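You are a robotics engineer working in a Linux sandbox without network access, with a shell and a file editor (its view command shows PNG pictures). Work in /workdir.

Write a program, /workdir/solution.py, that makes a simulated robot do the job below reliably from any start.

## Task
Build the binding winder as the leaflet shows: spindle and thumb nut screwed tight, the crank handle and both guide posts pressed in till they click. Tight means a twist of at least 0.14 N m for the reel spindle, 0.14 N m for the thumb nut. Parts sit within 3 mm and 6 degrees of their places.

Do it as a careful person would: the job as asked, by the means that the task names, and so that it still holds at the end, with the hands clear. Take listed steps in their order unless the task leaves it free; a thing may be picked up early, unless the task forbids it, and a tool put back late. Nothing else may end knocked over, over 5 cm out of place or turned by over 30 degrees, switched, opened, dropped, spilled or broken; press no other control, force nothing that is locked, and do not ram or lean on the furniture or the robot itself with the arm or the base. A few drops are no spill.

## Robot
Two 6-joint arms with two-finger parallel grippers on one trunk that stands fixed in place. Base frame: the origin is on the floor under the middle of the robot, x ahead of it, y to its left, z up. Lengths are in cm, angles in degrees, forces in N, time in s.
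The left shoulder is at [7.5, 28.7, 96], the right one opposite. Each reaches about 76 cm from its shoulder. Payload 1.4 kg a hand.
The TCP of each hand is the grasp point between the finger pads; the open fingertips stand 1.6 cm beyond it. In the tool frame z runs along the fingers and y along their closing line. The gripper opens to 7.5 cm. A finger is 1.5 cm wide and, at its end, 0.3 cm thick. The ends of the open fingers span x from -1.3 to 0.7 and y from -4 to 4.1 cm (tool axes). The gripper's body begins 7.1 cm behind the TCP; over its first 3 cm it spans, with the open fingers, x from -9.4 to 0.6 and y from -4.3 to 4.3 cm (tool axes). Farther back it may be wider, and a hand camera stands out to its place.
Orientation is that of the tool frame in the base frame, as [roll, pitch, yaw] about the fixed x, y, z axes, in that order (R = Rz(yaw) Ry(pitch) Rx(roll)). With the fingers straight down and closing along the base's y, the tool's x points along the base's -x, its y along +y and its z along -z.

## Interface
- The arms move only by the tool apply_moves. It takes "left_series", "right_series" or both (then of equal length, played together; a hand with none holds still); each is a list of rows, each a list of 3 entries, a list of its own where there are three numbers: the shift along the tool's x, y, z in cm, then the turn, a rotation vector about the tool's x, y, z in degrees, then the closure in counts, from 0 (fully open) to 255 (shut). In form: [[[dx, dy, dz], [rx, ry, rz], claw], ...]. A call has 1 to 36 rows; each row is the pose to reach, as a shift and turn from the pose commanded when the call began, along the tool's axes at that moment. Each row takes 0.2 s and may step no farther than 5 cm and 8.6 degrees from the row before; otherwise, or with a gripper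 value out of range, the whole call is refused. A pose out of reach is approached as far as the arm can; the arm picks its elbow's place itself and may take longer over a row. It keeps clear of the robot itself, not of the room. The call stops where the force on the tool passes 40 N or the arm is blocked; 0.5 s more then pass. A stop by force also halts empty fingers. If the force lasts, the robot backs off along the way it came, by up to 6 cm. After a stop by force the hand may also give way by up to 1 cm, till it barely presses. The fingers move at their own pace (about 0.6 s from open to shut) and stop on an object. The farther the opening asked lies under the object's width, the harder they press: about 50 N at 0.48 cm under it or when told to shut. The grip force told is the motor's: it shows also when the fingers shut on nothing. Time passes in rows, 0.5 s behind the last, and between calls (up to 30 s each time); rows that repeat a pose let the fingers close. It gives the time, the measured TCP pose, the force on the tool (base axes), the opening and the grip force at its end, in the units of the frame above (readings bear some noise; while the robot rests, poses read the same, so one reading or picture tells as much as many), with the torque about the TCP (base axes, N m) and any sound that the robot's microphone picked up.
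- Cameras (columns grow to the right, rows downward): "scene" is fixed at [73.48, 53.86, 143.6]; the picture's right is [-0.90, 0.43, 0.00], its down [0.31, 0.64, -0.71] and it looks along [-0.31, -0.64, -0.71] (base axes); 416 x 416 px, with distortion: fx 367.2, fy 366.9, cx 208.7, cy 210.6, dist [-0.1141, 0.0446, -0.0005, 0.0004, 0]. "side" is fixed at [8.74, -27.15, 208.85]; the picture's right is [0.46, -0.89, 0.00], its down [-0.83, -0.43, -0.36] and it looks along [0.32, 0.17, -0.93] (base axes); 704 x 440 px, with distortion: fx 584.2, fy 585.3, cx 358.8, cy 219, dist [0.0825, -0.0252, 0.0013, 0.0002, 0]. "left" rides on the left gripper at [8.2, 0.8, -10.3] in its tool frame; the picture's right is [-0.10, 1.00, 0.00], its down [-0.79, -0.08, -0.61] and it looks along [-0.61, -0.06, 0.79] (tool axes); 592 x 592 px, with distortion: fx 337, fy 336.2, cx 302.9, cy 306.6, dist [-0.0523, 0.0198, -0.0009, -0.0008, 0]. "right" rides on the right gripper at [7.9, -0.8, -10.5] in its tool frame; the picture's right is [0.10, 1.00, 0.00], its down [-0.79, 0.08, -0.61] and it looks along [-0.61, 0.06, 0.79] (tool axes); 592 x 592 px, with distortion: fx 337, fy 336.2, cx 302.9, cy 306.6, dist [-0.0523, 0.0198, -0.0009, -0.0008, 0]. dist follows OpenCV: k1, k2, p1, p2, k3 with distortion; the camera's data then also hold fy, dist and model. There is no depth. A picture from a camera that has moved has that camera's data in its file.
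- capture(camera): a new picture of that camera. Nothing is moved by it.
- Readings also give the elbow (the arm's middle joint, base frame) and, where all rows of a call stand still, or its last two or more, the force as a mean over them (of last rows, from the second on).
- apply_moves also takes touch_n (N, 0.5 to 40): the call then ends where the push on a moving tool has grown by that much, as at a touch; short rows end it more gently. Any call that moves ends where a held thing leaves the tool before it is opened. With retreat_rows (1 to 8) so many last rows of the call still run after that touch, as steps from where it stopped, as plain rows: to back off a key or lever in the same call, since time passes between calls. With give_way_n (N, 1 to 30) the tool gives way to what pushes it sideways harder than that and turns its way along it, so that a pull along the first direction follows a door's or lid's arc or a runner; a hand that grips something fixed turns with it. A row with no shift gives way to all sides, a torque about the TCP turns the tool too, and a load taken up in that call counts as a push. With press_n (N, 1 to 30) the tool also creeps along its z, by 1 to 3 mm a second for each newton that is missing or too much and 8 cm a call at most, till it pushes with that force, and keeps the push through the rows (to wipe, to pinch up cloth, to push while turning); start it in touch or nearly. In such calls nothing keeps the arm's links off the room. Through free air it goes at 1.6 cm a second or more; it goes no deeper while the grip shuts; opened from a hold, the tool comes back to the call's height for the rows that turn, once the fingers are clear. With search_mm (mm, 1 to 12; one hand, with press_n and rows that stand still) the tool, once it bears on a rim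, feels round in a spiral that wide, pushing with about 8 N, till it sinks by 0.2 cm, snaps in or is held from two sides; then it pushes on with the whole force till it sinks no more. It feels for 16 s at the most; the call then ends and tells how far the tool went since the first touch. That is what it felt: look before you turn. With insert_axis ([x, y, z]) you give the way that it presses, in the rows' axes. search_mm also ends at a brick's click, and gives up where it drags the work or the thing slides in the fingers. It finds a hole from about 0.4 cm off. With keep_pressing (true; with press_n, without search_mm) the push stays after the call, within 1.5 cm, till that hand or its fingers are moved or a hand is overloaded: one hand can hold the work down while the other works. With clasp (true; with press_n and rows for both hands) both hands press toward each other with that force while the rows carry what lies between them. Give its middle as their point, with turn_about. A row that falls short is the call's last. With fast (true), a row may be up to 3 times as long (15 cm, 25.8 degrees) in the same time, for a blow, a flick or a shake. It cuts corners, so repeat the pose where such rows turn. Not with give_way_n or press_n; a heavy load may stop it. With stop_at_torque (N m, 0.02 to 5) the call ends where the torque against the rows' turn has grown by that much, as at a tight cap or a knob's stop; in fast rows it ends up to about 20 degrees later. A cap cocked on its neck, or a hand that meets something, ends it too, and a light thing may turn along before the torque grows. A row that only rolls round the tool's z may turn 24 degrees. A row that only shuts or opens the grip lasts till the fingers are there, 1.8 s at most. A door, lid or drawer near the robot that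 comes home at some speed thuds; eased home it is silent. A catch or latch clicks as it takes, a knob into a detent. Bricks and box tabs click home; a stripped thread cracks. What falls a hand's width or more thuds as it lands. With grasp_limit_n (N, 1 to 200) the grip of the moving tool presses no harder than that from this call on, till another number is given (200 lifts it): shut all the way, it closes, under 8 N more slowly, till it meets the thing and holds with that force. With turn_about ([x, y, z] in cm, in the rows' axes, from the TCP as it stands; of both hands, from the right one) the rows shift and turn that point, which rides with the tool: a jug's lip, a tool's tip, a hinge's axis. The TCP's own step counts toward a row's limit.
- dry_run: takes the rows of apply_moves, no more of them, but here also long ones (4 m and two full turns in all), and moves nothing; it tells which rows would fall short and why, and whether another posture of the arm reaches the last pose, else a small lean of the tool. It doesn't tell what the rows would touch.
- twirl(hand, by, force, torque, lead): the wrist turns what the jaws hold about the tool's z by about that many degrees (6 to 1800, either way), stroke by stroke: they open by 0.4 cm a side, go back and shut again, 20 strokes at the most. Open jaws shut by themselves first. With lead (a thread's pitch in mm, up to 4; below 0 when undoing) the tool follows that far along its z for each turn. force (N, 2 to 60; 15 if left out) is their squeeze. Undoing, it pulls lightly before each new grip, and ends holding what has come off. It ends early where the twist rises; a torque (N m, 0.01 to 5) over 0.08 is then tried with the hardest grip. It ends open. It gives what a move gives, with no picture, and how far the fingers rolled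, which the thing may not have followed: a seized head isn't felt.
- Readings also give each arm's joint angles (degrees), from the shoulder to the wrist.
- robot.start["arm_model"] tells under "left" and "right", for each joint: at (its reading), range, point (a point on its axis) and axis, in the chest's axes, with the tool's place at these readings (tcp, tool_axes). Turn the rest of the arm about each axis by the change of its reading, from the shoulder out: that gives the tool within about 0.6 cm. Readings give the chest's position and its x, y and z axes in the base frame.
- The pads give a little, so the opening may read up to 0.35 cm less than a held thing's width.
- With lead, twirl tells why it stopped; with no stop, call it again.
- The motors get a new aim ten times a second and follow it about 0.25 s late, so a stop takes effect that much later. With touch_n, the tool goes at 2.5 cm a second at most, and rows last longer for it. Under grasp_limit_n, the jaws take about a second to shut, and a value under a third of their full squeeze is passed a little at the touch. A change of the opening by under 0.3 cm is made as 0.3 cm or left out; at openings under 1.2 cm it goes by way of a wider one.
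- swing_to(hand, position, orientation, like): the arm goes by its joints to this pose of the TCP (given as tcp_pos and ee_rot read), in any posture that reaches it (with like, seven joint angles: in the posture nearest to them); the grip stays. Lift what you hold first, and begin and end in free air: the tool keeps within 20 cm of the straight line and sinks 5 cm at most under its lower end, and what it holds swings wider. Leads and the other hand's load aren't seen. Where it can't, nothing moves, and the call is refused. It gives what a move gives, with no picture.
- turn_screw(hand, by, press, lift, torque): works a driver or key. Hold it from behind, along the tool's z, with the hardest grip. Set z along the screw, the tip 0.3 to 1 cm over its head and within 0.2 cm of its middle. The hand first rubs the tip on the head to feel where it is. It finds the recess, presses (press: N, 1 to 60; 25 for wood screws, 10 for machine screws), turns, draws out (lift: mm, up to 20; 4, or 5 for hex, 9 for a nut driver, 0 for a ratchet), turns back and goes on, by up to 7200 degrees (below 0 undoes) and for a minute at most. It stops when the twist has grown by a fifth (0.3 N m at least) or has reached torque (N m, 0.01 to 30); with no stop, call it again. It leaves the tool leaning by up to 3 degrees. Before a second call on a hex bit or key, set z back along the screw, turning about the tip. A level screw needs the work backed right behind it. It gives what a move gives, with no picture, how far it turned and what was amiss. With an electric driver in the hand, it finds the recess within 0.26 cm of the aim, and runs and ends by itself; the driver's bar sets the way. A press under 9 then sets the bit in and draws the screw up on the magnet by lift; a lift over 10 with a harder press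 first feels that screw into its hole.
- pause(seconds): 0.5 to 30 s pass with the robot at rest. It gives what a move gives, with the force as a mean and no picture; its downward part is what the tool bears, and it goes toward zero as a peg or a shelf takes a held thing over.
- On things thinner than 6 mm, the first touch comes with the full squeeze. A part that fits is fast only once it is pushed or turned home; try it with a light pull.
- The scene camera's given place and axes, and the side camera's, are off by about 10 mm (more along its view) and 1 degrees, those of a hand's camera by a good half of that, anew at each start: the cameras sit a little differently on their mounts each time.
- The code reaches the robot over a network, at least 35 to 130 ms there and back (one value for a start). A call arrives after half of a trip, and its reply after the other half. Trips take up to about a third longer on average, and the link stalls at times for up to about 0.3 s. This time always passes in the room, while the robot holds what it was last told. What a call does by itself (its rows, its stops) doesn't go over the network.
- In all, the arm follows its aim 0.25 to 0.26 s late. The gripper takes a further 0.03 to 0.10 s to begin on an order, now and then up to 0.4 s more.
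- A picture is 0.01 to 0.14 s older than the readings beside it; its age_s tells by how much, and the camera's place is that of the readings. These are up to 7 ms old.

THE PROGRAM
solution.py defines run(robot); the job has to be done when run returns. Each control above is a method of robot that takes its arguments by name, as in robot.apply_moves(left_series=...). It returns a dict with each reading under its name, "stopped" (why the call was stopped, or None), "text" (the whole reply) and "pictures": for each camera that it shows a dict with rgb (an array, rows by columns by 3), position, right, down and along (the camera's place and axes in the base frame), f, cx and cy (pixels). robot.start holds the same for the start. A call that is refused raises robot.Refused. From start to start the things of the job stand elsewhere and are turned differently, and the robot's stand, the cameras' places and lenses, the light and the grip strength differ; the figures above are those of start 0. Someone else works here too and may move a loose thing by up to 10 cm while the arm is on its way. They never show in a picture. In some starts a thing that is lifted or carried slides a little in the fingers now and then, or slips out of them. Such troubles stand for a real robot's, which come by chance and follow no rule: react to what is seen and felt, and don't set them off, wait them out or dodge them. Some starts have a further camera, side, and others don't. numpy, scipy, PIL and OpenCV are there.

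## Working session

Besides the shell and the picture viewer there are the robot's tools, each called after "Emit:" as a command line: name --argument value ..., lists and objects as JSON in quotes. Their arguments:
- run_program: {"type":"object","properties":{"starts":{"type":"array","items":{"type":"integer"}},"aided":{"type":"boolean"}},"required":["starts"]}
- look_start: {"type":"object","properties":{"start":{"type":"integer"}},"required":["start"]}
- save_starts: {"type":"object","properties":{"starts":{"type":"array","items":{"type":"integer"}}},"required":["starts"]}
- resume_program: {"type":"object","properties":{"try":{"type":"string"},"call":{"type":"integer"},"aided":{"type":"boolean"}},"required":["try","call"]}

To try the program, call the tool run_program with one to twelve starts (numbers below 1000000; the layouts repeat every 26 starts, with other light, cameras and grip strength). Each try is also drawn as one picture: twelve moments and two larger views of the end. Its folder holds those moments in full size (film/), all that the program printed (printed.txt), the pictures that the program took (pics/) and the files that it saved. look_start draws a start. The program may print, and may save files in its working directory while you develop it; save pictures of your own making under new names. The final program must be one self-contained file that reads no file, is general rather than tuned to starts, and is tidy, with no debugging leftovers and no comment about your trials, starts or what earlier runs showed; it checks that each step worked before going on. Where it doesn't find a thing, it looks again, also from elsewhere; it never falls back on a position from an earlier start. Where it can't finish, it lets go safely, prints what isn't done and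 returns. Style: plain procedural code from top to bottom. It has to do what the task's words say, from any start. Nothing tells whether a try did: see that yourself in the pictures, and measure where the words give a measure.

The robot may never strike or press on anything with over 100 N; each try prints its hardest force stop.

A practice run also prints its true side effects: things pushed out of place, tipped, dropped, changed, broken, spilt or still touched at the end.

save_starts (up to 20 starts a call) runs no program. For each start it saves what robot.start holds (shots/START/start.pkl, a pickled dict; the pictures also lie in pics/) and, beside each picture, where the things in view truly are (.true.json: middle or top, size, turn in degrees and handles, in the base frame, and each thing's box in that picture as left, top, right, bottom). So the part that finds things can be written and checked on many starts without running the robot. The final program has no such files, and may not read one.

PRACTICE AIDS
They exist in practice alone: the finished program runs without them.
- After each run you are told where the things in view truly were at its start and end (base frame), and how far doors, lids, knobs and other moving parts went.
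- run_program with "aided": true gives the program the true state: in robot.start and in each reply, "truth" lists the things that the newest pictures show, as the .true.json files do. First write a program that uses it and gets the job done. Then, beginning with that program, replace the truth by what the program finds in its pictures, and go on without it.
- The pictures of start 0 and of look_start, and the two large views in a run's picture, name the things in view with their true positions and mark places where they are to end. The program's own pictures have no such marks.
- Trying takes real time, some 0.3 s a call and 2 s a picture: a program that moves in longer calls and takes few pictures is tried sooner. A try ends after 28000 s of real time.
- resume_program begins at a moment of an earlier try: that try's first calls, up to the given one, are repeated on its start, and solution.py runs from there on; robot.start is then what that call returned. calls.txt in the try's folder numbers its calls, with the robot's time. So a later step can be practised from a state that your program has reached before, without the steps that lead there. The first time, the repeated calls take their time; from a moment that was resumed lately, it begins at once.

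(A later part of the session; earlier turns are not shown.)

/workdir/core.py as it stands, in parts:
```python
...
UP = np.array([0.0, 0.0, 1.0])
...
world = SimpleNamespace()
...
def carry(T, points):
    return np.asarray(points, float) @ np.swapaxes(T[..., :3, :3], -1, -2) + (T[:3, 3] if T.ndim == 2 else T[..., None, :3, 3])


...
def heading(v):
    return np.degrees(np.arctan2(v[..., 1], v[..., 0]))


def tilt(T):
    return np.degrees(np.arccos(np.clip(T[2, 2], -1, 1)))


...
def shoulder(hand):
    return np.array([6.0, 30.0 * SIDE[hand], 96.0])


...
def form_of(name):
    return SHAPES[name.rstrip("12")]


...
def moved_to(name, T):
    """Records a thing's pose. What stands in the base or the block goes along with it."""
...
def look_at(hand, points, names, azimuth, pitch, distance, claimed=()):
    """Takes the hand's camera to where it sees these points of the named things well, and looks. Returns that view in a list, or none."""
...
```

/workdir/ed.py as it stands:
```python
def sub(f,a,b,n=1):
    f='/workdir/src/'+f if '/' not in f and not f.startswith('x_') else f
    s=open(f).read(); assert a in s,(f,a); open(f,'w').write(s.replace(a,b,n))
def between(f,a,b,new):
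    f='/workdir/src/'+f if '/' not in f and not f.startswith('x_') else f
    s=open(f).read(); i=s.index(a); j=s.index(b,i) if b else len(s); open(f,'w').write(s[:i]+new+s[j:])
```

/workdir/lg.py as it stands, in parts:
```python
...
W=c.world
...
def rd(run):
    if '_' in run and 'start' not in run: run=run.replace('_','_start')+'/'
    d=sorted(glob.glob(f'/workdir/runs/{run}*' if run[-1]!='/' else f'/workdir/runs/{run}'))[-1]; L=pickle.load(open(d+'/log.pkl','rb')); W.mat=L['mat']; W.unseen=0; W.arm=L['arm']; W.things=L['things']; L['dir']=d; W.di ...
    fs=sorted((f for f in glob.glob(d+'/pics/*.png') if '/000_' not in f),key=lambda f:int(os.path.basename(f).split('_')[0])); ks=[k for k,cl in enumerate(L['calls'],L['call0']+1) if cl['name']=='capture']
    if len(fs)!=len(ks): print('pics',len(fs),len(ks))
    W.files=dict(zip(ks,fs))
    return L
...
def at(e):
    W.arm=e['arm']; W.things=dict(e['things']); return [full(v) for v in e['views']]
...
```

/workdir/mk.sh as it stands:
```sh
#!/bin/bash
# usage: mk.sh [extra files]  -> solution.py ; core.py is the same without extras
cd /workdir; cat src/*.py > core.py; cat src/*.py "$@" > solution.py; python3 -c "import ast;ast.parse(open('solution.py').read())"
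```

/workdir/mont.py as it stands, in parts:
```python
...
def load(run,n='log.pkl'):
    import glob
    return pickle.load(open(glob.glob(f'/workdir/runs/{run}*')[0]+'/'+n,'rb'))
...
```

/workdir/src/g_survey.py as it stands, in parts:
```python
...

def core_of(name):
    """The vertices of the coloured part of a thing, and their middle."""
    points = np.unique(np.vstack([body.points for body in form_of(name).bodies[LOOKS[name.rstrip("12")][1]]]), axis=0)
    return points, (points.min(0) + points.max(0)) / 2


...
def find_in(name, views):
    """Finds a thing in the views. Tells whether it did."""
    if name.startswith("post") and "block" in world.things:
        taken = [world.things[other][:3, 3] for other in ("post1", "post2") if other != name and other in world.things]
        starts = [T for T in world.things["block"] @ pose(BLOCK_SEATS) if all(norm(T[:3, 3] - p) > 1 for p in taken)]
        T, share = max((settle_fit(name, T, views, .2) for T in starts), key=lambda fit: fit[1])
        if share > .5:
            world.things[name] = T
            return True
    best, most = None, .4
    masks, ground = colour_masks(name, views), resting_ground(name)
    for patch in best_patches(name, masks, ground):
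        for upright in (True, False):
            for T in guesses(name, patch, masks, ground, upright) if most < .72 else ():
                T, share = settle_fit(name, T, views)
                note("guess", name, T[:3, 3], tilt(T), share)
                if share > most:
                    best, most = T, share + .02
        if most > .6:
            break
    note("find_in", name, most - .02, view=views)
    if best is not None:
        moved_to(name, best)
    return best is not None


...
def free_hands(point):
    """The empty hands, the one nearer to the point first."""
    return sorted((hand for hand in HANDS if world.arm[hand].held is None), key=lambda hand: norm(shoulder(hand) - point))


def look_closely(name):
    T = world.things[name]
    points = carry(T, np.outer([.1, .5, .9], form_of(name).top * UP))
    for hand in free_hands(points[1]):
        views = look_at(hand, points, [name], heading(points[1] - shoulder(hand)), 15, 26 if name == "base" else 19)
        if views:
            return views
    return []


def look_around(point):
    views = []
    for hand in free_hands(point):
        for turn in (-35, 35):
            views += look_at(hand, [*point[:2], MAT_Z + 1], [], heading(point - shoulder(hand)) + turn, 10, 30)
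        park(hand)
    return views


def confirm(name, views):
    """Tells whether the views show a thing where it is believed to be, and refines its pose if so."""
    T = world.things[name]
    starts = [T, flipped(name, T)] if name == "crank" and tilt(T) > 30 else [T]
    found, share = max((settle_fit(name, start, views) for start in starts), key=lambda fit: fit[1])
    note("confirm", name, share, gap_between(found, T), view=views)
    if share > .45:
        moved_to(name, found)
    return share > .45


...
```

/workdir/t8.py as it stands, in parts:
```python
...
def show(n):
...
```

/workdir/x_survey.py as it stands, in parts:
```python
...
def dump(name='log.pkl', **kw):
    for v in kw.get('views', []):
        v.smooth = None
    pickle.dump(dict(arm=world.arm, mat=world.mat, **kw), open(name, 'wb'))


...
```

```bash
cd /workdir; python3 - <<'E'
from ed import *
sub('g_survey.py','''def core_of(name):''','''def enough(name):
    """The share of its outline that must be found. Bare steel and black on black give few edges."""
    return {"spindle": .42, "crank": .55}.get(name, .5)


def core_of(name):''')
sub('g_survey.py','best, most = None, .4\n    masks','best, most = None, enough(name) - .05\n    masks')
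sub('g_survey.py','        if most > .6:\n','        if most > enough(name) + .1:\n')
sub('g_survey.py','''    if share > .45:
        moved_to(name, found)
    return share > .45''','''    if share > enough(name):
        moved_to(name, found)
    return share > enough(name)''')
between('g_survey.py','def look_closely','def look_around','''def look_closely(name):
    """A near view of a thing; two from different sides if it does not stand upright."""
    T = world.things[name]
    points = carry(T, np.outer([.1, .5, .9], form_of(name).top * UP))
    for hand in free_hands(points[1]):
        views = []
        for turn in (0,) if tilt(T) < 1 else (-35, 35):
            views += look_at(hand, points, [name], heading(points[1] - shoulder(hand)) + turn, 15, 26 if name == "base" else 19)
        if views:
            return views
    return []


''')
E
./mk.sh x_dbg.py; cat > t14.py <<'E'
from lg import *
import t8,time
def real(run):
    f='v/things_%s.pkl'%run
    L=rd(run); e=[e for e in L['log'] if e['text']=='survey'][0]; V=at(e)
    if os.path.exists(f): W.things=pickle.load(open(f,'rb'))
    else:
        W.things={}
        for n in ("base", "block", "post1", "post2", "teal", "cream", "roll", "spacer", "nut", "spindle", "crank"): c.find_in(n,V)
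        pickle.dump(W.things,open(f,'wb'))
    W.arms_apart=4.5
if __name__=='__main__':
  for r in sys.argv[1:]:
    real(r); t=time.time(); print(r,'az %d %d'%tuple(c.heading(W.things[n][:3,2]) for n in('spindle','crank')),' '.join(t8.show(n) for n in c.STEPS),'%.0fs'%(time.time()-t),flush=True)
E
python3 t14.py 026_1 026_15 026_17 026_0 > o1.txt & python3 t14.py 026_5 026_9 025_4 025_6; wait; cat o1.txt
```

```text
026_5 az 28 55 spi:r115>l70(1)[r0 190|r55 w4 30] spa:r47(1) tea:l47(0) rol:r35(0) cre:r17(0) nut:l35(0)[r5 190|r15 w3 30] cra:r100>r80(1) pos:r25(0) pos:r25(0) 24s
026_9 az 145 121 spi:r75(3)[l80 90|l60 w4 30] spa:l55(5) tea:l55(4) rol:l60(1) cre:r57(3) nut:l55(4)[l62 50|l62 w3 30] cra:r80(2) pos:l60(0) pos:l60(1) 5s
025_4 az -122 94 spi:r-55(6)[r5 190|r55 w4 30] spa:l52(1) tea:l47(0) rol:r45(0) cre:r20(0) nut:r17(0)[r5 190|r17 w3 30] cra:r80(1) pos:r30(0) pos:r25(0) 7s
025_6 az 129 -152 {nut l40 7} spi:r70(3)[l40 140|r55 w4 30] spa:l52(1) tea:l50(0) rol:r40(0) cre:r40(0) nut:l32(0)[l42 120|l32 w3 30] cra:r-85>r75(2) pos:l30(0) pos:l35(0) 16s
026_1 az -63 34 spi:l145>r80(2)[r35 140|r55 w4 30] spa:r35(2) tea:l50(0) rol:r35(0) cre:r32(0) nut:r37(0)[r52 140|r30 w3 30] cra:r85(2) pos:l35(0) pos:l45(0) 13s
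026_15 az 131 97 spi:r75(2)[l40 140|r55 w4 30] spa:r50(1) tea:l50(0) rol:l40(0) cre:r40(0) nut:l40(0)[l45 120|l32 w3 30] cra:FAIL pos:l30(0) pos:l35(0) 7s
026_17 az -18 71 spi:r75(1)[l10 190|l-10 w4 30] spa:r30(2) tea:r52(1) rol:l25(0) cre:r30(0) nut:r27(0)[l25 150|l22 w3 30] cra:r90(6) pos:l30(0) pos:l20(0) 7s
026_0 az 54 -176 spi:r145>l75(1)[r40 130|r55 w4 30] spa:l52(1) tea:l52(0) rol:r40(0) cre:r35(0) nut:r32(3)[r55 130|r35 w3 30] cra:r-70(6) pos:r45(0) pos:r40(0) 11s
```

```bash
cd /workdir; ls; wc -l src/*.py x_dbg.py; cat mk.sh; cat src/a_head.py src/b_arm.py
```

```text
body.py
cal1.pkl
cal1.py
cal2.py
cal3.pkl
cal3.py
core.py
dbg.py
dims.py
ed.py
ev.py
jq.py
kin.py
lg.py
lib0.py
mk.sh
mont.py
o1.txt
o2.txt
old
pics
plot.py
replay.py
runs
sh.py
shots
solution.py
src
start0
sv.py
t1.py
t10.py
t11.py
t12.py
t13.py
t14.py
t2.py
t3.py
t4.py
t5.py
t6.py
t7.py
t8.py
t9.py
tr.py
v
vis.py
x_dbg.py
x_e.py
x_survey.py
   108 src/a_head.py
   313 src/b_arm.py
   133 src/c_shapes.py
   212 src/d_grid.py
   114 src/e_fit.py
   181 src/f_space.py
   347 src/g_survey.py
   182 src/h_plan.py
   141 src/i_act.py
   130 src/j_fit_on.py
   102 src/k_screw.py
   120 src/l_main.py
    95 x_dbg.py
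  2178 total
#!/bin/bash
# usage: mk.sh [extra files]  -> solution.py ; core.py is the same without extras
cd /workdir; cat src/*.py > core.py; cat src/*.py "$@" > solution.py; python3 -c "import ast;ast.parse(open('solution.py').read())"
"""Builds the binding winder: spindle, spacer, flanges, roll, nut, crank handle and guide posts.

Lengths are in cm, angles in degrees. The grid of the cutting mat is the reference for everything:
each hand picture is located on it, which also calibrates the arm that carries the camera.
"""
from types import SimpleNamespace

import cv2
import numpy as np
from scipy.ndimage import binary_fill_holes, gaussian_filter
from scipy.optimize import least_squares
from scipy.spatial import ConvexHull, cKDTree
from scipy.spatial.transform import Rotation

HANDS = ("left", "right")
OTHER = {"left": "right", "right": "left"}
SIDE = {"left": 1, "right": -1}
UP = np.array([0.0, 0.0, 1.0])
MAT_Z = 74.3
MAT_HALF = np.array([18.5, 38.0])
CELL = 2.54

world = SimpleNamespace()


class Trouble(Exception):
    """A step did not work."""


# ---------------------------------------------------------------- poses

def spin(axis, angle):
    """Rotation matrices about the x, y or z axis."""
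    a = np.radians(np.asarray(angle, float))
    R = np.zeros(a.shape + (3, 3))
    i, j = (axis + 1) % 3, (axis + 2) % 3
    R[..., axis, axis] = 1
    R[..., i, i] = R[..., j, j] = np.cos(a)
    R[..., j, i] = np.sin(a)
    R[..., i, j] = -np.sin(a)
    return R


def rot(vector):
    return Rotation.from_rotvec(np.asarray(vector, float), degrees=True).as_matrix()


def rotvec(R):
    return Rotation.from_matrix(R).as_rotvec(degrees=True)


def pose(p=(0, 0, 0), R=np.eye(3)):
    p, R = np.asarray(p, float), np.asarray(R, float)
    T = np.zeros(np.broadcast_shapes(p.shape[:-1], R.shape[:-2]) + (4, 4))
    T[..., :3, :3], T[..., :3, 3], T[..., 3, 3] = R, p, 1
    return T


def inv(T):
    return np.linalg.inv(T)


def carry(T, points):
    return np.asarray(points, float) @ np.swapaxes(T[..., :3, :3], -1, -2) + (T[:3, 3] if T.ndim == 2 else T[..., None, :3, 3])


def shifted(T, by):
    return pose(by) @ T


def nudged(T, d):
    """T turned about its own origin by d[:3] and shifted by d[3:], both in world axes."""
    return pose(T[..., :3, 3] + d[..., 3:], rot(d[..., :3]) @ T[..., :3, :3])


def gap_between(A, B):
    """The nudge that takes B to A."""
    turn = A[..., :3, :3] @ np.swapaxes(B[..., :3, :3], -1, -2)
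    return np.concatenate([rotvec(turn.reshape(-1, 3, 3)).reshape(turn.shape[:-1]), A[..., :3, 3] - B[..., :3, 3]], -1)


def turned(T, point, vector):
    return pose(point, rot(vector)) @ pose(-np.asarray(point, float)) @ T


def norm(v):
    return np.linalg.norm(v, axis=-1)


def unit(v):
    return v / np.maximum(norm(v), 1e-9)[..., None]


def wrap(angle):
    return (angle + 180) % 360 - 180


def heading(v):
    return np.degrees(np.arctan2(v[..., 1], v[..., 0]))


def tilt(T):
    return np.degrees(np.arccos(np.clip(T[2, 2], -1, 1)))


def tool_axes(azimuth, pitch):
    """Fingers leaning by pitch from straight down toward azimuth, closing along a level line."""
    return spin(2, azimuth) @ spin(1, 180 - np.asarray(pitch, float))


# ---------------------------------------------------------------- the arms

# The error model of an arm: joint offsets, sag per N m, play, shoulder mount, camera mount.
ERROR_MEAN = np.array([0, 0, 0, 0, 0, 0, 0, .05, .05, .5, .55, .03, -.16, -.06, -.03, -.04, -.1, -.1,
                       0, -.8, 0, 0, 0, -.3, 0, 0, 0, 0, 0, 0])
ERROR_SPREAD = np.array([.01, .6, 1, 2.5, 1.2, 2.5, .001, .02, .06, .12, .15, .03, .03, .02, .02, .02, .03, .03,
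                         .5, .6, 1.2, 2, 2, .5, .7, .7, .7, .6, .6, .6])
JOINT_NOISE = np.array([.07, .04, .04, .06, .07, .07])
LAG_MEAN = np.array([1, 1, 1, 1, 1, 1, 0, 0, -.15, 0, 0, 0, 0, -.01, 0, -.4, -.85, 0, .4])
LAG_SPREAD = np.array([.2, .1, .15, .15, .15, .2, .05, .15, .15, .15, .1, .1, 0, .02, .02, .3, .3, 0, .4])
RIPPLE = np.array([.12, .16, .26, .22, .14, .17])
STIFFNESS = np.radians([80, 80, 80, 10, 10, 10])


def shoulder(hand):
    return np.array([6.0, 30.0 * SIDE[hand], 96.0])


def chain(hand, q):
    """Tool poses, points on the joints' axes and those axes, for joint angles q."""
    q = np.asarray(q, float)
    A = spin(2, q[..., 0])
    B = A @ spin(1, q[..., 1])
    C = B @ spin(1, q[..., 2] - 90)
    D = C @ spin(1, q[..., 3])
    E = D @ spin(2, q[..., 4])
    R = E @ spin(0, q[..., 5]) @ spin(1, 90)
    top = shoulder(hand) + 2 * A[..., 0]
    elbow = top + 26.4 * B[..., 2]
    wrist = elbow + C @ [24.5, 0, 6]
    neck = wrist + 7.4 * D[..., 0]
    points = np.stack([top - 2 * A[..., 0], top, elbow, wrist, neck, neck], -2)
    axes = np.stack([A[..., 2], A[..., 1], A[..., 1], A[..., 1], D[..., 2], E[..., 0]], -2)
    return pose(neck + R @ [4.4, 0, 16.635], R), points, axes


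def solve(hand, T):
    """Joint angles for tool poses, and how many degrees are left to the nearest limit."""
    R = T[..., :3, :3]
    w = T[..., :3, 3] - R @ [4.4, 0, 16.635] - shoulder(hand)
    q1 = heading(w)
    M = spin(2, -q1) @ R
    z, x = M[..., 2], M[..., 0]
    dip = np.arctan2(-z[..., 2], z[..., 0])
    dip = np.where(dip < -np.pi / 2, dip + 2 * np.pi, dip)
    out, high = norm(w[..., :2]) - 2 - 7.4 * np.cos(dip), w[..., 2] + 7.4 * np.sin(dip)
    span = np.hypot(out, high)
    bend = np.arccos(np.clip((span ** 2 - 26.4 ** 2 - 25.224 ** 2) / (2 * 26.4 * 25.224), -1, 1))
    q2 = np.degrees(np.arctan2(out, high) - np.arctan2(25.224 * np.sin(bend), 26.4 + 25.224 * np.cos(bend)))
    q3 = np.degrees(bend) + 13.76
    x0 = np.stack([-np.sin(dip), 0 * dip, -np.cos(dip)], -1)
    roll = np.arctan2((x * np.cross(z, x0)).sum(-1), (x * x0).sum(-1))
    q = np.stack([q1, q2, q3, np.degrees(dip) + 90 - q2 - q3, np.degrees(np.arcsin(np.clip(z[..., 1], -1, 1))), np.degrees(roll)], -1)
    room = np.min([(51.5 - span) * 5, 165 - q3, 88 - abs(q[..., 3]), 75 - abs(q[..., 4]), 118 - abs(q[..., 5]), 100 - abs(q1), q2 + 45], axis=0)
    return q, room


def jacobian(hand, q, point=None):
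    """Turn (degrees) and shift (cm) of a point on the tool per degree of each joint."""
    T, points, axes = chain(hand, q)
    point = T[:3, 3] if point is None else point
    return np.vstack([axes.T, np.radians(np.cross(axes, point - points)).T])


def weight_torques(hand, q):
    """Roughly what gravity asks of each joint, in N m."""
    T, points, axes = chain(hand, q)
    hand_mass = T[..., :3, 3] - T[..., :3, :3] @ [2.4, 0, 7.6]
    places = np.stack([points[..., 2, :], points[..., 3, :], hand_mass], -2)
    beyond = np.array([[0, 0, 0], [1.2, 1.1, 1], [0, 1.1, 1], [0, 0, 1], [0, 0, 1], [0, 0, 1]])
    levers = beyond @ places - beyond.sum(1)[:, None] * points
    return -0.098 * (np.cross(levers, UP) * axes).sum(-1)


def true_tool(hand, q, side, x):
    """Where the tool really is at joint readings q, with the play taken up to that side."""
    T = chain(hand, q + x[..., :6] + x[..., 6:12] * weight_torques(hand, q) + x[..., 12:18] * side)[0]
    return shoulder_error(hand, x) @ T


def shoulder_error(hand, x):
    return pose(shoulder(hand) + x[..., 21:24], rot(x[..., 18:21])) @ pose(-shoulder(hand))


def camera_mount(hand, x):
    return nudged(world.arm[hand].mount, x[..., 24:30])


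def joints_for(hand, T):
    """The joint readings at which the tool really is at T, and the room left to the limits."""
    x = world.arm[hand].error
    q, room = solve(hand, inv(shoulder_error(hand, x)) @ T)
    q = q - x[:6] - x[6:12] * weight_torques(hand, q)
    return q, np.minimum(room, np.minimum(118 - abs(q[..., 5]), 88 - abs(q[..., 3])))


def tool(hand):
    arm = world.arm[hand]
    return true_tool(hand, arm.q + arm.slack, arm.side, arm.error)


def read_pose(reply, hand):
    return pose(reply[hand + "_tcp_pos"], Rotation.from_euler("xyz", reply[hand + "_ee_rot"], degrees=True).as_matrix())


def read_joints(reply, hand):
    """The joint readings, sharpened by the finer reading of the tool's place."""
    q = (np.array(reply[hand + "_joint angles"])[[0, 1, 3, 4, 5, 6]] - [0, 0, 0, 0, 90, 0])
    q = q * [-SIDE[hand], 1, 1, 1, SIDE[hand], -SIDE[hand]]
    weight = 1 / np.array([.035] * 3 + [.006] * 3)
    A = np.vstack([jacobian(hand, q) * weight[:, None], np.eye(6) / .03])
    b = np.r_[gap_between(read_pose(reply, hand), chain(hand, q)[0]) * weight, np.zeros(6)]
    return q + np.linalg.lstsq(A, b, rcond=None)[0]


def take_readings(reply):
    for hand, arm in world.arm.items():
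        if hand + "_tcp_pos" in reply:
            q = read_joints(reply, hand)
            arm.side = np.clip(arm.side + (q - arm.q) / .17, -1, 1)
            arm.slack = arm.slack * np.exp(-np.abs(q - arm.q) / [1, 6, 6, 6, 1, 1])
            arm.q, arm.gap = q, reply[hand + "_finger_gap"]
            arm.force = np.array(reply[hand + "_force"])
    world.reply = reply


def wake(robot):
    world.robot, world.arm, world.arms_apart = robot, {}, 4.5
    for hand in HANDS:
        T, q = read_pose(robot.start, hand), read_joints(robot.start, hand)
        world.arm[hand] = SimpleNamespace(
            q=q, aim=q.copy(), side=np.zeros(6), slack=np.zeros(6), lead=np.zeros(6),
            lag=LAG_MEAN.copy(), lag_spread=np.diag(LAG_SPREAD ** 2), opening=7.5, held=None, hold=None, grip=None,
            error=ERROR_MEAN.copy(), spread=np.diag(ERROR_SPREAD ** 2), sights=[],
            mount=inv(T) @ make_view(robot.start["pictures"][hand]).T)
    take_readings(robot.start)


def push_terms(hand, q, point=None):
    """By how much each joint's aim must lie ahead per N of push at a point of the tool."""
    return np.degrees(jacobian(hand, q, point)[3:].T) / 100 / STIFFNESS[:, None]


def lag_terms(hand, q, lead):
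    """What makes the joints trail their aims: friction, bias, the arm's weight and that of the held part."""
    load = weight_torques(hand, q)
    friction = np.array([.31, .5, 1, .72, .63, .7]) + np.array([0, .085, 0, .15, .4, 0]) * np.abs(load)
    return np.column_stack([np.diag(lead * friction), np.eye(6), np.diag(load), push_terms(hand, q)[:, 2] * (world.arm[hand].held is not None)])


def learn_lag(hand, sliding):
    arm = world.arm[hand]
    H = lag_terms(hand, arm.q, arm.lead)[sliding]
    arm.lag_spread = arm.lag_spread + np.diag((LAG_SPREAD / 12) ** 2)
    gain = arm.lag_spread @ H.T @ np.linalg.inv(H @ arm.lag_spread @ H.T + np.diag(RIPPLE[sliding] ** 2))
    arm.lag = arm.lag + gain @ np.clip((arm.aim - arm.q)[sliding] - H @ arm.lag, -1, 1)
    arm.lag_spread = arm.lag_spread - gain @ H @ arm.lag_spread


def rest(hand):
    """Sets the arm's aim to where it is, which leaves no doubt about the aim."""
    arm = world.arm[hand]
    arm.aim, arm.lead, T = arm.q, np.zeros(6), chain(hand, arm.q)[0]
    try:
        take_readings(world.robot.swing_to(hand=hand, position=T[:3, 3].tolist(), like=world.reply[hand + "_joint angles"],
                                           orientation=Rotation.from_matrix(T[:3, :3]).as_euler("xyz", degrees=True).tolist()))
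    except world.robot.Refused:
        note("REFUSED")
        pass


def check_grips():
    """Notices when the fingers have shut where a part should be. It is then expected on the mat below."""
    for hand, arm in world.arm.items():
        if arm.held and arm.gap < .45 * min(arm.hold.width, 1.4):
            name, T = arm.held, place_of(arm.held)
            world.things[name], arm.held = shifted(T, (MAT_Z - T[2, 3]) * UP), None
            raise Trouble("the " + name + " slipped out of the fingers")


def send(hand, aims, openings, **options):
    """Plays joint aims, one per row."""
    arm = world.arm[hand]
    path, gaps = [arm.aim], [arm.opening]
    for aim, opening in zip(aims, np.broadcast_to(openings, len(aims))):
        step = gap_between(chain(hand, aim)[0], chain(hand, path[-1])[0])
        count = int(max(norm(step[:3]) / 7.5, norm(step[3:]) / 4.3)) + 1
        path += list(np.linspace(path[-1], aim, count + 1)[1:])
        gaps += [opening] * count
    world.heard = ""
    for first in range(1, len(path), 36):
        T = inv(chain(hand, arm.aim)[0]) @ chain(hand, path[first:first + 36])[0]
        rows = [[t[:3, 3].tolist(), rotvec(t[:3, :3]).tolist(), int(round(255 - 34 * np.clip(gap, 0, 7.5)))]
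                for t, gap in zip(T, gaps[first:])]
        reply = world.robot.apply_moves(**{hand + "_series": rows}, **options)
        arm.aim, arm.opening = path[first + len(rows) - 1], gaps[first + len(rows) - 1]
        take_readings(reply)
        world.heard += str(reply.get("heard", ""))
        short = "out of reach" in reply["text"]
        world.arms_apart += 1.5 * ("meet the other arm" in reply["text"] and world.arms_apart < 7)
        world.halted = reply["stopped"]
        if reply["stopped"]:
            world.arm[OTHER[hand]].aim = world.arm[OTHER[hand]].q
        if reply["stopped"] or short:
            note("STOP", hand, reply["stopped"] or [v for k, v in reply.items() if "out of reach" in k], arm.gap)
            rest(hand)
        check_grips()
        if reply["stopped"] or short:
            return False
    return True


def aims_for(hand, path, push=None):
    """Aims for a path of joint readings: ahead by the lag, and by what a push (N) needs."""
    arm, aims = world.arm[hand], []
    before = arm.q
    for q, force in zip(path, np.broadcast_to(0.0 if push is None else push, (len(path), 3))):
        arm.lead = np.clip(arm.lead * np.where(np.abs(q - before) > 1e-4, 1, .5) + (q - before) / .05, -1, 1)
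        aims.append(q + lag_terms(hand, q, arm.lead) @ arm.lag + push_terms(hand, q) @ force)
        before = q
    return np.array(aims)


def drive(hand, path, opening=None, push=None, **options):
    """Follows joint readings, one per row."""
    arm = world.arm[hand]
    start, side = arm.q, arm.side
    for step in np.diff(np.vstack([start, path]), axis=0):
        side = np.clip(side + step / .17, -1, 1)
    done = send(hand, aims_for(hand, path, push), arm.opening if opening is None else opening, **options)
    arm.side = np.where(np.abs(path - start).max(0) > 1, side, arm.side)
    if done and push is None:
        learn_lag(hand, (np.abs(arm.lead) == 1) & (((arm.q - start) * arm.lead > .15) | ((path[-1] - arm.q) * arm.lead > 0)))
    return done


def paced(hand, path, speed, ease=True):
    """The joint path in rows of at most speed cm, slowing down toward its end."""
    path = np.asarray(path)
    T = chain(hand, path)[0]
    steps = gap_between(T[1:], T[:-1])
    length = np.r_[0, np.cumsum(np.max([norm(steps[:, 3:]), norm(steps[:, :3]) / 2, np.abs(np.diff(path, axis=0)).max(1) / 2.5], axis=0) + 1e-9)]
    marks, step = [length[-1]], min(speed, .12) if ease else speed
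    while marks[-1] - step > .3 * step:
        marks.append(marks[-1] - step)
        step = min(speed, step * 1.5, max(.6, .6 * marks[-1]))
    return np.column_stack([np.interp(marks[::-1], length, column) for column in path.T])


def line(A, B):
    """Poses along the straight way from A to B."""
    d = gap_between(B, A)
    count = int(max(norm(d[3:]), norm(d[:3]) / 3)) + 2
    return nudged(A, np.linspace(0, 1, count + 1)[:, None] * d)


def joint_path(hand, poses):
    """Joint readings along tool poses, starting from the present ones and allowing for the play."""
    arm = world.arm[hand]
    path, room = joints_for(hand, np.asarray(poses))
    if room[1:].min() < min(0, room[0]) - .2:
        raise Trouble("out of reach")
    side = arm.side
    for i in range(1, len(path)):
        side = np.clip(side + (path[i] - path[i - 1] + (arm.error[12:18] * side + arm.slack) * -(i > 1)) / .17, -1, 1)
        path[i] -= arm.error[12:18] * side + arm.slack
    path[0] = arm.q
    return path


def glide(hand, goal, speed=1.0, **options):
    """Takes the tool straight to a pose."""
    return drive(hand, paced(hand, joint_path(hand, line(tool(hand), goal)), speed), **options)


def set_fingers(hand, opening, force=None, rows=2):
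    options = {} if force is None else {"grasp_limit_n": force}
    return send(hand, [world.arm[hand].aim] * rows, opening, **options)


def sinking(hand, point):
    """The way a point on the tool goes per cm that the shoulder alone lowers it, and the degrees that takes."""
    way = jacobian(hand, world.arm[hand].q, point)[3:, 1]
    return way / -way[2], -1 / way[2]


def home_in(hand, goal, point, tolerance=.05, high=0.0, height_tolerance=.2):
    """Brings the tool near a pose by small moves of few joints; what counts most is where the given point of it is sideways.

    With high, it stops that far above, such that the shoulder alone will lower it onto the pose."""
    arm, local = world.arm[hand], carry(inv(goal), point)
    for attempt in range(12):
        here = carry(tool(hand), local)
        down = sinking(hand, here)[0]
        W = np.diag(1 / np.array([1.0, 1.0, 2.5, tolerance, tolerance, height_tolerance]))
        W[3:5, 5] = down[:2] / tolerance * (high > 0)
        miss = W @ np.r_[gap_between(goal, tool(hand))[:3], point - high * down - here]
        if max(norm(miss[:2]), abs(miss[2]), norm(miss[3:5]), abs(miss[5])) < 1 + attempt / 12:
            return attempt
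        J, best = W @ jacobian(hand, arm.q, here), (np.inf, None)
        for choice in range(1, 64):
            moving = (choice >> np.arange(6)) & 1
            A = J * moving
            step = np.linalg.solve(A.T @ A + np.eye(6) * .3, A.T @ miss)
            best = min(best, (((miss - A @ step) ** 2).sum() + .3 * (step ** 2).sum() + ((.6 * A * RIPPLE) ** 2).sum(), step), key=lambda b: b[0])
        step = best[1]
        step = step - arm.error[12:18] * (np.sign(step) - arm.side) * (step != 0)
        drive(hand, arm.q + np.outer([.5, .85, 1], step))
    if norm(miss[3:5]) * tolerance > .4:
        raise Trouble("the " + hand + " hand does not get to its place")
    return -1
```

```bash
cd /workdir; cat src/c_shapes.py src/d_grid.py
```

```text
# ---------------------------------------------------------------- shapes

def circle(radius, z, x=0.0, y=0.0, count=16):
    a = np.arange(count) * 2 * np.pi / count
    return np.column_stack([x + radius * np.cos(a), y + radius * np.sin(a), np.full(count, z)])


def corners(x, y, z):
    return np.array([[a, b, c] for a in x for b in y for c in z], float)


def hull(points):
    """A convex body: its faces' planes, its vertices and its bounding ball."""
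    points = np.asarray(points, float)
    middle = (points.min(0) + points.max(0)) / 2
    return SimpleNamespace(planes=np.unique(ConvexHull(points).equations.round(5), axis=0), points=points,
                           middle=middle, radius=norm(points - middle).max())


def skin(body, spacing):
    """Points all over a convex body, about that far apart."""
    points = [body.points]
    for triangle in body.points[ConvexHull(body.points).simplices]:
        n = int(2 * norm(triangle - np.roll(triangle, 1, 0)).max() / spacing) + 1
        points.append(np.array([(i, j, n - i - j) for i in range(n + 1) for j in range(n + 1 - i)]) @ triangle / n)
    points = np.vstack(points)
    return points[np.unique(np.round(points / spacing), axis=0, return_index=True)[1]]


def shape(cones=(), holes=(), box=None):
    """Cones are (r0, r1, z0, z1, x, y), holes (r, z, x, y); a box is its length, width and height."""
    cones = [tuple(c) + (0, 0)[:6 - len(c)] for c in cones]
    bodies = [hull(np.vstack([circle(r0, z0, x, y), circle(r1, z1, x, y)])) for r0, r1, z0, z1, x, y in cones]
    if box:
        bodies.append(hull(corners((-box[0] / 2, box[0] / 2), (-box[1] / 2, box[1] / 2), (0, box[2]))))
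    rims = {(r, z, x, y) for r0, r1, z0, z1, x, y in cones for r, z in ((r0, z0), (r1, z1))}
    rims |= {tuple(h) + (0, 0)[:4 - len(h)] for h in holes}
    surface = np.vstack([skin(body, 1.5) for body in bodies])
    rough = np.unique(np.vstack([surface] + [body.points for body in bodies]), axis=0)
    return SimpleNamespace(cones=cones, rims=sorted(rims), box=box, bodies=bodies, top=rough[:, 2].max(), skin=surface, rough=rough,
                           weight=surface.mean(0) * UP)


#DIMS
BASE_TOP = 2.7
STUD = np.array([4.5, 0, BASE_TOP])
POST_HOLES = np.array([[-6.0, 2.5, BASE_TOP], [-10.0, -2.5, BASE_TOP]])
BLOCK_SEATS = np.array([[x, 0, .6] for x in (-4.2, 0, 4.2)])
SOCKET = np.array([4.55, 0, 2.05])
SHAPES = {
    "base": shape([(.4, .4, BASE_TOP, 3.95, *STUD[:2]), (.4, .3, 3.95, 4.1, *STUD[:2])],
                  [(.37, BASE_TOP, *hole[:2]) for hole in POST_HOLES], (26, 13.6, BASE_TOP)),
    "block": shape([], [(.33, 1.8, *seat[:2]) for seat in BLOCK_SEATS], (13, 4.5, 1.8)),
    "spindle": shape([(1.8, 1.8, 0, 1.6), (1.8, 1.6, 1.6, 1.8), (.6, .6, 1.8, 10.7), (.32, .32, 10.7, 11.95)], [(.4, 0)]),
    "spacer": shape([(2, 2, 0, .9)], [(.62, .9), (.62, 0)]),
    "teal": shape([(5.6, 5.6, 0, .33), (1.5, 1.5, .33, 1.58)], [(.6, 1.58), (.6, 0)]),
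    "roll": shape([(2.8, 2.8, 0, 5.8)], [(1.63, 5.8), (1.63, 0)]),
    "cream": shape([(1.5, 1.5, 0, .88), (5.62, 5.62, .88, 1.16), (1.35, 1.35, 1.16, 2.38), (.81, .81, 1.16, SOCKET[2], *SOCKET[:2])],
                   [(.6, 2.38), (.38, SOCKET[2], *SOCKET[:2])]),
    "nut": shape([(1, 1, 0, .5), (1.45, 1.45, .5, 1.45)], [(.37, 1.45), (.37, 0)]),
    "crank": shape([(.15, .26, 0, .15), (.26, .26, .15, .75), (.7, .94, .75, 3.3), (.94, .58, 3.3, 3.63)]),
    "post": shape([(.35, .35, 0, 1.2), (.7, .7, 1.2, 10.65), (.7, .52, 10.65, 10.92)]),
}
#END

# One finger, with its pad at y = 0, and the rest of the hand; all in the tool frame.
FINGER = [hull([(-.6, 0, 1.55), (.55, 0, 1.55), (-.6, .3, 1.55), (.55, .3, 1.55), (-2.6, .9, -.8), (.6, .9, -.8),
                (-5.1, 0, -3.5), (-5.1, 2.3, -3.5), (-5.1, 0, -6.2), (-5.1, 3.0, -6.2), (.8, 0, -6.2), (.8, 3.0, -6.2), (.8, 2.6, -5)]),
          hull([(-5.1, y, z) for y in (0, 2.6) for z in (-3.5, -7.1)] + [(-9.4, y, z) for y in (0, 2.6) for z in (-5.3, -7.1)])]
FINGERS = {1: FINGER, -1: [hull(body.points * [1, -1, 1]) for body in FINGER]}
PALM = [hull(corners((-9.4, .8), (-4.4, 4.4), (-8.8, -6.2))),
        hull(np.vstack([circle(3.1, z, -4.4, count=8) for z in (-8.8, -20)])),
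        hull(corners((-1.5, 7), (-1.2, 1.2), (-12.8, -12))),
        hull(corners((-1.1, 1.1), (-2.1, 2.1), (-1.1, 1.1)) @ spin(1, 37.6) + (8.4, 0, -12.2))]
FINGER_SKIN = np.vstack([skin(FINGER[0], 1.3), skin(FINGER[1], 2)] + [body.points for body in FINGER])
PALM_SKIN = np.vstack([skin(body, 2.2) for body in PALM] + [PALM[3].points])


def hand_bodies(T, gap, camera=True):
    fingers = [(T @ pose((0, s * gap / 2, 0)), body) for s in (1, -1) for body in FINGERS[s]]
    return fingers + [(T, body) for body in PALM[:4 if camera else 2]]


def hand_skin(gap):
    finger = FINGER_SKIN + [0, gap / 2, 0]
    return np.vstack([finger, finger * [1, -1, 1], PALM_SKIN])


def blocked(points, eye, bodies, margin):
    """Which points lie behind one of the convex bodies, grown by margin, as seen from eye."""
    hidden = np.zeros(len(points), bool)
    way = unit(points - eye)
    for T, body in bodies:
        middle = carry(T, body.middle) - eye
        k = np.nonzero(~hidden & (middle @ middle - np.maximum(way @ middle, 0) ** 2 < (body.radius + .5) ** 2))[0]
        if len(k):
            normals = body.planes[:, :3] @ T[:3, :3].T
            near = (points[k] - T[:3, 3]) @ normals.T + body.planes[:, 3] - margin
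            rate = (eye - points[k]) @ normals.T
            t = -near / np.where(np.abs(rate) < 1e-9, 1e-9, rate)
            hidden[k] = np.where(rate < 0, t, 0).max(1).clip(0) < np.where(rate >= 0, t, 1).min(1).clip(max=1)
    return hidden


def outline(form, eye, spacing):
    """Points on the edges of a shape as seen from eye, and the edges' directions; all in the shape's frame."""
    points, ways = [], []

    def add_line(a, b):
        count = int(norm(b - a) / spacing) + 1
        points.append(a + np.outer((np.arange(count) + .5) / count, b - a))
        ways.append(np.tile(unit(b - a), (count, 1)))

    for r, z, x, y in form.rims:
        ring = circle(r, z, x, y, int(np.clip(6.3 * r / spacing, 10, 90)))
        points.append(ring)
        ways.append(np.cross(UP, ring - (x, y, z)) / r)
    for r0, r1, z0, z1, x, y in form.cones:
        level = eye[:2] - (x, y)
        edge_on = (r0 + (r1 - r0) * (eye[2] - z0) / (z1 - z0)) / max(norm(level), 1e-6)
        if abs(edge_on) < 1:
            for a in np.radians(heading(level)) + np.arccos(edge_on) * np.array([1, -1]):
                out = np.array([np.cos(a), np.sin(a), 0])
                add_line(r0 * out + (x, y, z0), r1 * out + (x, y, z1))
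    if form.box:
        c = form.bodies[-1].points
        for i, j in [(i, i + bit) for i in range(8) for bit in (1, 2, 4) if not i & bit]:
            add_line(c[i], c[j])
    points, ways = np.vstack(points), np.vstack(ways)
    seen = ~blocked(points, eye, [(np.eye(4), body) for body in form.bodies], -.01)
    return points[seen], ways[seen]


# ---------------------------------------------------------------- cameras and the mat's grid

def make_view(picture):
    U, _, V = np.linalg.svd(np.column_stack([picture["right"], picture["down"], picture["along"]]))
    K = np.array([[picture["f"], 0, picture["cx"]], [0, picture.get("fy", picture["f"]), picture["cy"]], [0, 0, 1.0]])
    return SimpleNamespace(T=pose(picture["position"], U @ V), K=K, dist=np.array(picture.get("dist", np.zeros(5)), float),
                           rgb=picture["rgb"], smooth=cv2.GaussianBlur(picture["rgb"].astype(np.float32), (0, 0), 1.0))


def project(view, points, T=None):
    """Pixels of world points; what lies behind or far beside the camera lands outside the picture."""
    T = view.T if T is None else T
    c = (np.asarray(points, float) - T[:3, 3]) @ T[:3, :3]
    x, y = c[..., 0] / np.maximum(c[..., 2], 1e-3), c[..., 1] / np.maximum(c[..., 2], 1e-3)
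    k1, k2, p1, p2, k3 = view.dist
    r2 = np.minimum(x * x + y * y, 2.2)
    g = 1 + r2 * (k1 + r2 * (k2 + r2 * k3))
    bent = np.stack([x * g + 2 * p1 * x * y + p2 * (r2 + 2 * x * x), y * g + p1 * (r2 + 2 * y * y) + 2 * p2 * x * y], -1)
    return np.where(c[..., 2:] > 1, np.clip(bent, -5, 5), -5) * view.K[[0, 1], [0, 1]] + view.K[:2, 2]


def rays(view, pixels):
    flat = cv2.undistortPointsIter(np.asarray(pixels, float).reshape(-1, 1, 2), view.K, view.dist, None, None, (3, 20, 1e-9))
    return np.column_stack([flat.reshape(-1, 2), np.ones(len(flat))])


def drop(T, directions, z=MAT_Z):
    """Where camera rays meet a level plane."""
    d = directions @ T[:3, :3].T
    return T[:2, 3] + d[:, :2] * ((z - T[2, 3]) / np.minimum(d[:, 2], -.02))[:, None]


def in_picture(view, pixels, margin=3):
    return ((pixels > margin) & (pixels < np.array(view.rgb.shape[1::-1]) - 1 - margin)).all(-1)


def pick_pixels(image, pixels):
    flat = np.asarray(pixels, np.float32).reshape(-1, 2)
    padded = np.resize(flat, (len(flat) // 1024 + 1, 1024, 2))
    values = cv2.remap(image, padded, None, cv2.INTER_LINEAR, borderMode=cv2.BORDER_REPLICATE)
    return values.reshape((-1,) + image.shape[2:])[:len(flat)].reshape(pixels.shape[:-1] + image.shape[2:])


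def is_blue(colours):
    r, g, b = np.moveaxis(colours, -1, 0)
    return (b > 1.28 * r + 3) & (b > 1.13 * g) & (g > 1.08 * r)


def grid_points(view):
    """Points on the mat's light lines, and the lines' directions there."""
    blue = cv2.morphologyEx(is_blue(view.smooth).astype(np.uint8), cv2.MORPH_CLOSE, np.ones((3, 3), np.uint8))
    inside = cv2.erode(blue, np.ones((7, 7), np.uint8), borderValue=0) > 0
    if inside.sum() < 500:
        return np.zeros((0, 2)), np.zeros((0, 2))
    light = np.log(view.rgb.astype(np.float32).sum(2) + 30)
    gx, gy, xx, xy, yy = (gaussian_filter(light, 1.4, order=o) for o in ((0, 1), (1, 0), (0, 2), (1, 1), (2, 0)))
    angle = .5 * np.arctan2(-2 * gaussian_filter(xy * inside, 2.5), -gaussian_filter((xx - yy) * inside, 2.5))
    nx, ny = np.cos(angle), np.sin(angle)
    ridge = -(xx * nx * nx + 2 * xy * nx * ny + yy * ny * ny)
    offset = (gx * nx + gy * ny) / np.maximum(ridge, 1e-9)
    y, x = np.nonzero(inside & (np.abs(offset) < .55) & (ridge > max(.004, 2.5 * np.median(np.abs(ridge[inside])))))
    if len(x) < 50:
        return np.zeros((0, 2)), np.zeros((0, 2))
    points = np.column_stack([x + (nx * offset)[y, x], y + (ny * offset)[y, x]])
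    some = points[::1 + len(points) // 3000]
    reach, near = cKDTree(points).query(some, 9)
    centred = points[near] - points[near].mean(1, keepdims=True)
    spread, way = np.linalg.eigh(np.einsum("nki,nkj->nij", centred, centred) / 9)
    straight = (spread[:, 0] < .12) & (reach[:, -1] < 9)
    return some[straight], way[straight, :, 1]


def whole_cells(view, T):
    """By how many cells the camera must shift for the mat's border to fit, and how clear that is."""
    shift, clear = np.zeros(2), np.zeros(2)
    cells = np.array([0, -1, 1, -2, 2])
    for a in (0, 1):
        along = np.arange(-MAT_HALF[1 - a], MAT_HALF[1 - a], .25)
        X = np.zeros((5, 2, 2, len(along), 3)) + [*world.mat, MAT_Z]
        X[..., 1 - a] += along
        X[..., a] += (np.outer([-1, 1], MAT_HALF[a] + np.array([-.45, .45])) - CELL * cells[:, None, None])[..., None]
        pixels = project(view, X, T)
        blue, seen = is_blue(pick_pixels(view.smooth, pixels)), in_picture(view, pixels).all(2)
        score = (seen * (1 * (blue[:, :, 0] & ~blue[:, :, 1]) - blue[:, :, 1])).sum((1, 2)) - 3 * np.abs(cells)
        shift[a], clear[a] = CELL * cells[np.argmax(score)], np.diff(np.sort(score))[-1]
    return shift, clear


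def locate_on_grid(view, rough):
    """The camera's pose and its covariance from the grid alone, or None. A rough start is first searched around."""
    pixels, way = grid_points(view)
    if len(pixels) < 40:
        return None
    at, along, across = rays(view, pixels), rays(view, pixels + way), rays(view, pixels + way[:, ::-1] * [1, -1])
    spot = drop(view.T, at)
    keep = (norm(drop(view.T, across) - spot) < CELL / 7) & (np.abs(spot - world.mat) < MAT_HALF + (9 if rough else -1.5)).all(1)
    at, along, across = at[keep], along[keep], across[keep]
    if len(at) < (300 if rough else 40):
        return None
    n, origin, d = np.arange(len(at)), world.mat + [CELL / 2, 0], np.zeros(6)

    def slants(turn):
        T = nudged(view.T, np.r_[turn, 0, 0, 0])
        a, b = drop(T, along) - drop(T, at), drop(T, across) - drop(T, at)
        axis = (np.abs(a[:, 1]) < np.abs(a[:, 0])).astype(int)
        return np.degrees(np.arctan(a[n, axis] / (b[n, axis] + 1e-12))), axis

    if rough:
        d[:3] = least_squares(lambda turn: np.r_[slants(turn)[0], turn] / 3, d[:3], loss="cauchy").x
    slant, axis = slants(d[:3])
    good = np.abs(slant) < 8
    if good.sum() < 30:
        return None
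    if rough:
        spot = drop(nudged(view.T, d), at)
        weight = good / (1 + (norm(spot - np.median(spot[good], axis=0)) / 8) ** 2)
        lifts = np.arange(-2.5, 2.51, .1)
        waves = weight * np.exp(2j * np.pi / CELL * np.outer(1 + lifts / (view.T[2, 3] - MAT_Z), (spot - view.T[:2, 3])[n, axis]))
        waves = np.column_stack([waves[:, axis == a].sum(1) for a in (0, 1)])
        best = np.argmax(np.abs(waves).sum(1))
        d[3:5] = (origin - view.T[:2, 3] - np.angle(waves[best]) * CELL / 2 / np.pi + CELL / 2) % CELL - CELL / 2
        d[5] = lifts[best]

    def misses(d):
        T = nudged(view.T, d)
        spot = drop(T, at)
        off = ((spot - origin)[n, axis] + CELL / 2) % CELL - CELL / 2
        return (off / np.maximum(np.abs((drop(T, across) - spot)[n, axis]), 1e-3))[good]

    loose = np.array([3, 3, 3, 1.5, 1.5, 1.5]) * (1 if rough else .3)
    for scale in (3, 1.5, .6):
        fit = least_squares(lambda d: np.r_[misses(d) / scale, d / loose], d, loss="cauchy", max_nfev=15)
        d = fit.x
    if np.mean(np.abs(misses(d)) < 1) < .75:
        return None
    clear = np.full(2, np.inf)
    if rough:
        shift, clear = whole_cells(view, nudged(view.T, d))
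        d[3:5] += shift
    lines = fit.jac[:-6]
    return nudged(view.T, d), np.linalg.inv(lines.T @ lines / 8 + np.diag(1 / (3 * loose) ** 2)), clear


def camera_model(hand, q, side, x):
    return true_tool(hand, q, side, x) @ camera_mount(hand, x)


def camera_slopes(hand, q, side):
    """The modelled camera poses, and how they move with each error parameter."""
    x = world.arm[hand].error
    T = camera_model(hand, q, side, x)
    slopes = [gap_between(camera_model(hand, q, side, x + e * 1e-4), T) / 1e-4 for e in np.eye(len(x))]
    return T, np.stack(slopes, -1)


def joint_scatter(slopes):
    """The covariance of the camera's pose that no calibration removes."""
    J = slopes[..., :6] * JOINT_NOISE
    return J @ np.swapaxes(J, -1, -2) + np.diag([.02] * 3 + [.012] * 3) ** 2


def calibrate(hand):
    """Fits the arm's error model to all the pictures located so far."""
    arm = world.arm[hand]
    q, side, T, cov = (np.array(column) for column in zip(*arm.sights))
    for _ in range(3 if len(q) < 12 else 1):
        model, slopes = camera_slopes(hand, q, side)
        white = np.linalg.inv(np.linalg.cholesky(cov + joint_scatter(slopes)))
        miss, A = (white @ gap_between(T, model)[..., None])[..., 0], white @ slopes
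        step = np.zeros(30)
        weight = np.ones(len(q))
        for _ in range(4):
            normal = np.einsum("n,nki,nkj->ij", weight, A, A) + np.diag(ERROR_SPREAD ** -2)
            step = np.linalg.solve(normal, np.einsum("n,nki,nk->i", weight, A, miss) + (ERROR_MEAN - arm.error) / ERROR_SPREAD ** 2)
            weight = 1 / (1 + ((miss - A @ step) ** 2).sum(1) / 25)
        arm.error, arm.spread = arm.error + step, np.linalg.inv(normal)


def look(hand):
    """Takes a hand picture and locates it, which refines the arm's calibration."""
    arm = world.arm[hand]
    view = make_view(world.robot.capture(camera=hand)["pictures"][hand])
    view.hand = hand
    note(tag=view)
    model, slopes = camera_slopes(hand, arm.q, arm.side)
    doubt = slopes @ arm.spread @ slopes.T
    rough = np.sqrt(np.diag(doubt))[:3].max() > .25
    view.T = model
    found = locate_on_grid(view, rough) or (None if rough else locate_on_grid(view, True))
    view.located = found is not None
    if found:
        T, cov, clear = found
        sure = np.sqrt(np.diag(doubt))[3:5] < .45
        T[:2, 3] -= sure * CELL * np.round((T[:2, 3] - model[:2, 3]) / CELL)
        view.located = (sure | (clear > 12)).all()
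    if view.located:
        if np.sqrt(np.diag(cov))[:3].max() < .3:
            arm.sights.append((arm.q, arm.side, T, cov))
            calibrate(hand)
            model, slopes = camera_slopes(hand, arm.q, arm.side)
        prior = 2 * joint_scatter(slopes) + slopes @ arm.spread @ slopes.T
        pull = np.linalg.solve(prior + cov, gap_between(T, model))
        view.T = nudged(model, prior @ pull)
        arm.slack = 2 * JOINT_NOISE ** 2 * (slopes[:, :6].T @ pull)
        view.miss = gap_between(T, model)
    else:
        view.T = tool(hand) @ camera_mount(hand, arm.error)
    view.tool = view.T @ inv(camera_mount(hand, arm.error))
    view.hands = {h: (view.tool if h == hand else tool(h), world.arm[h].gap) for h in HANDS}
    return view
```

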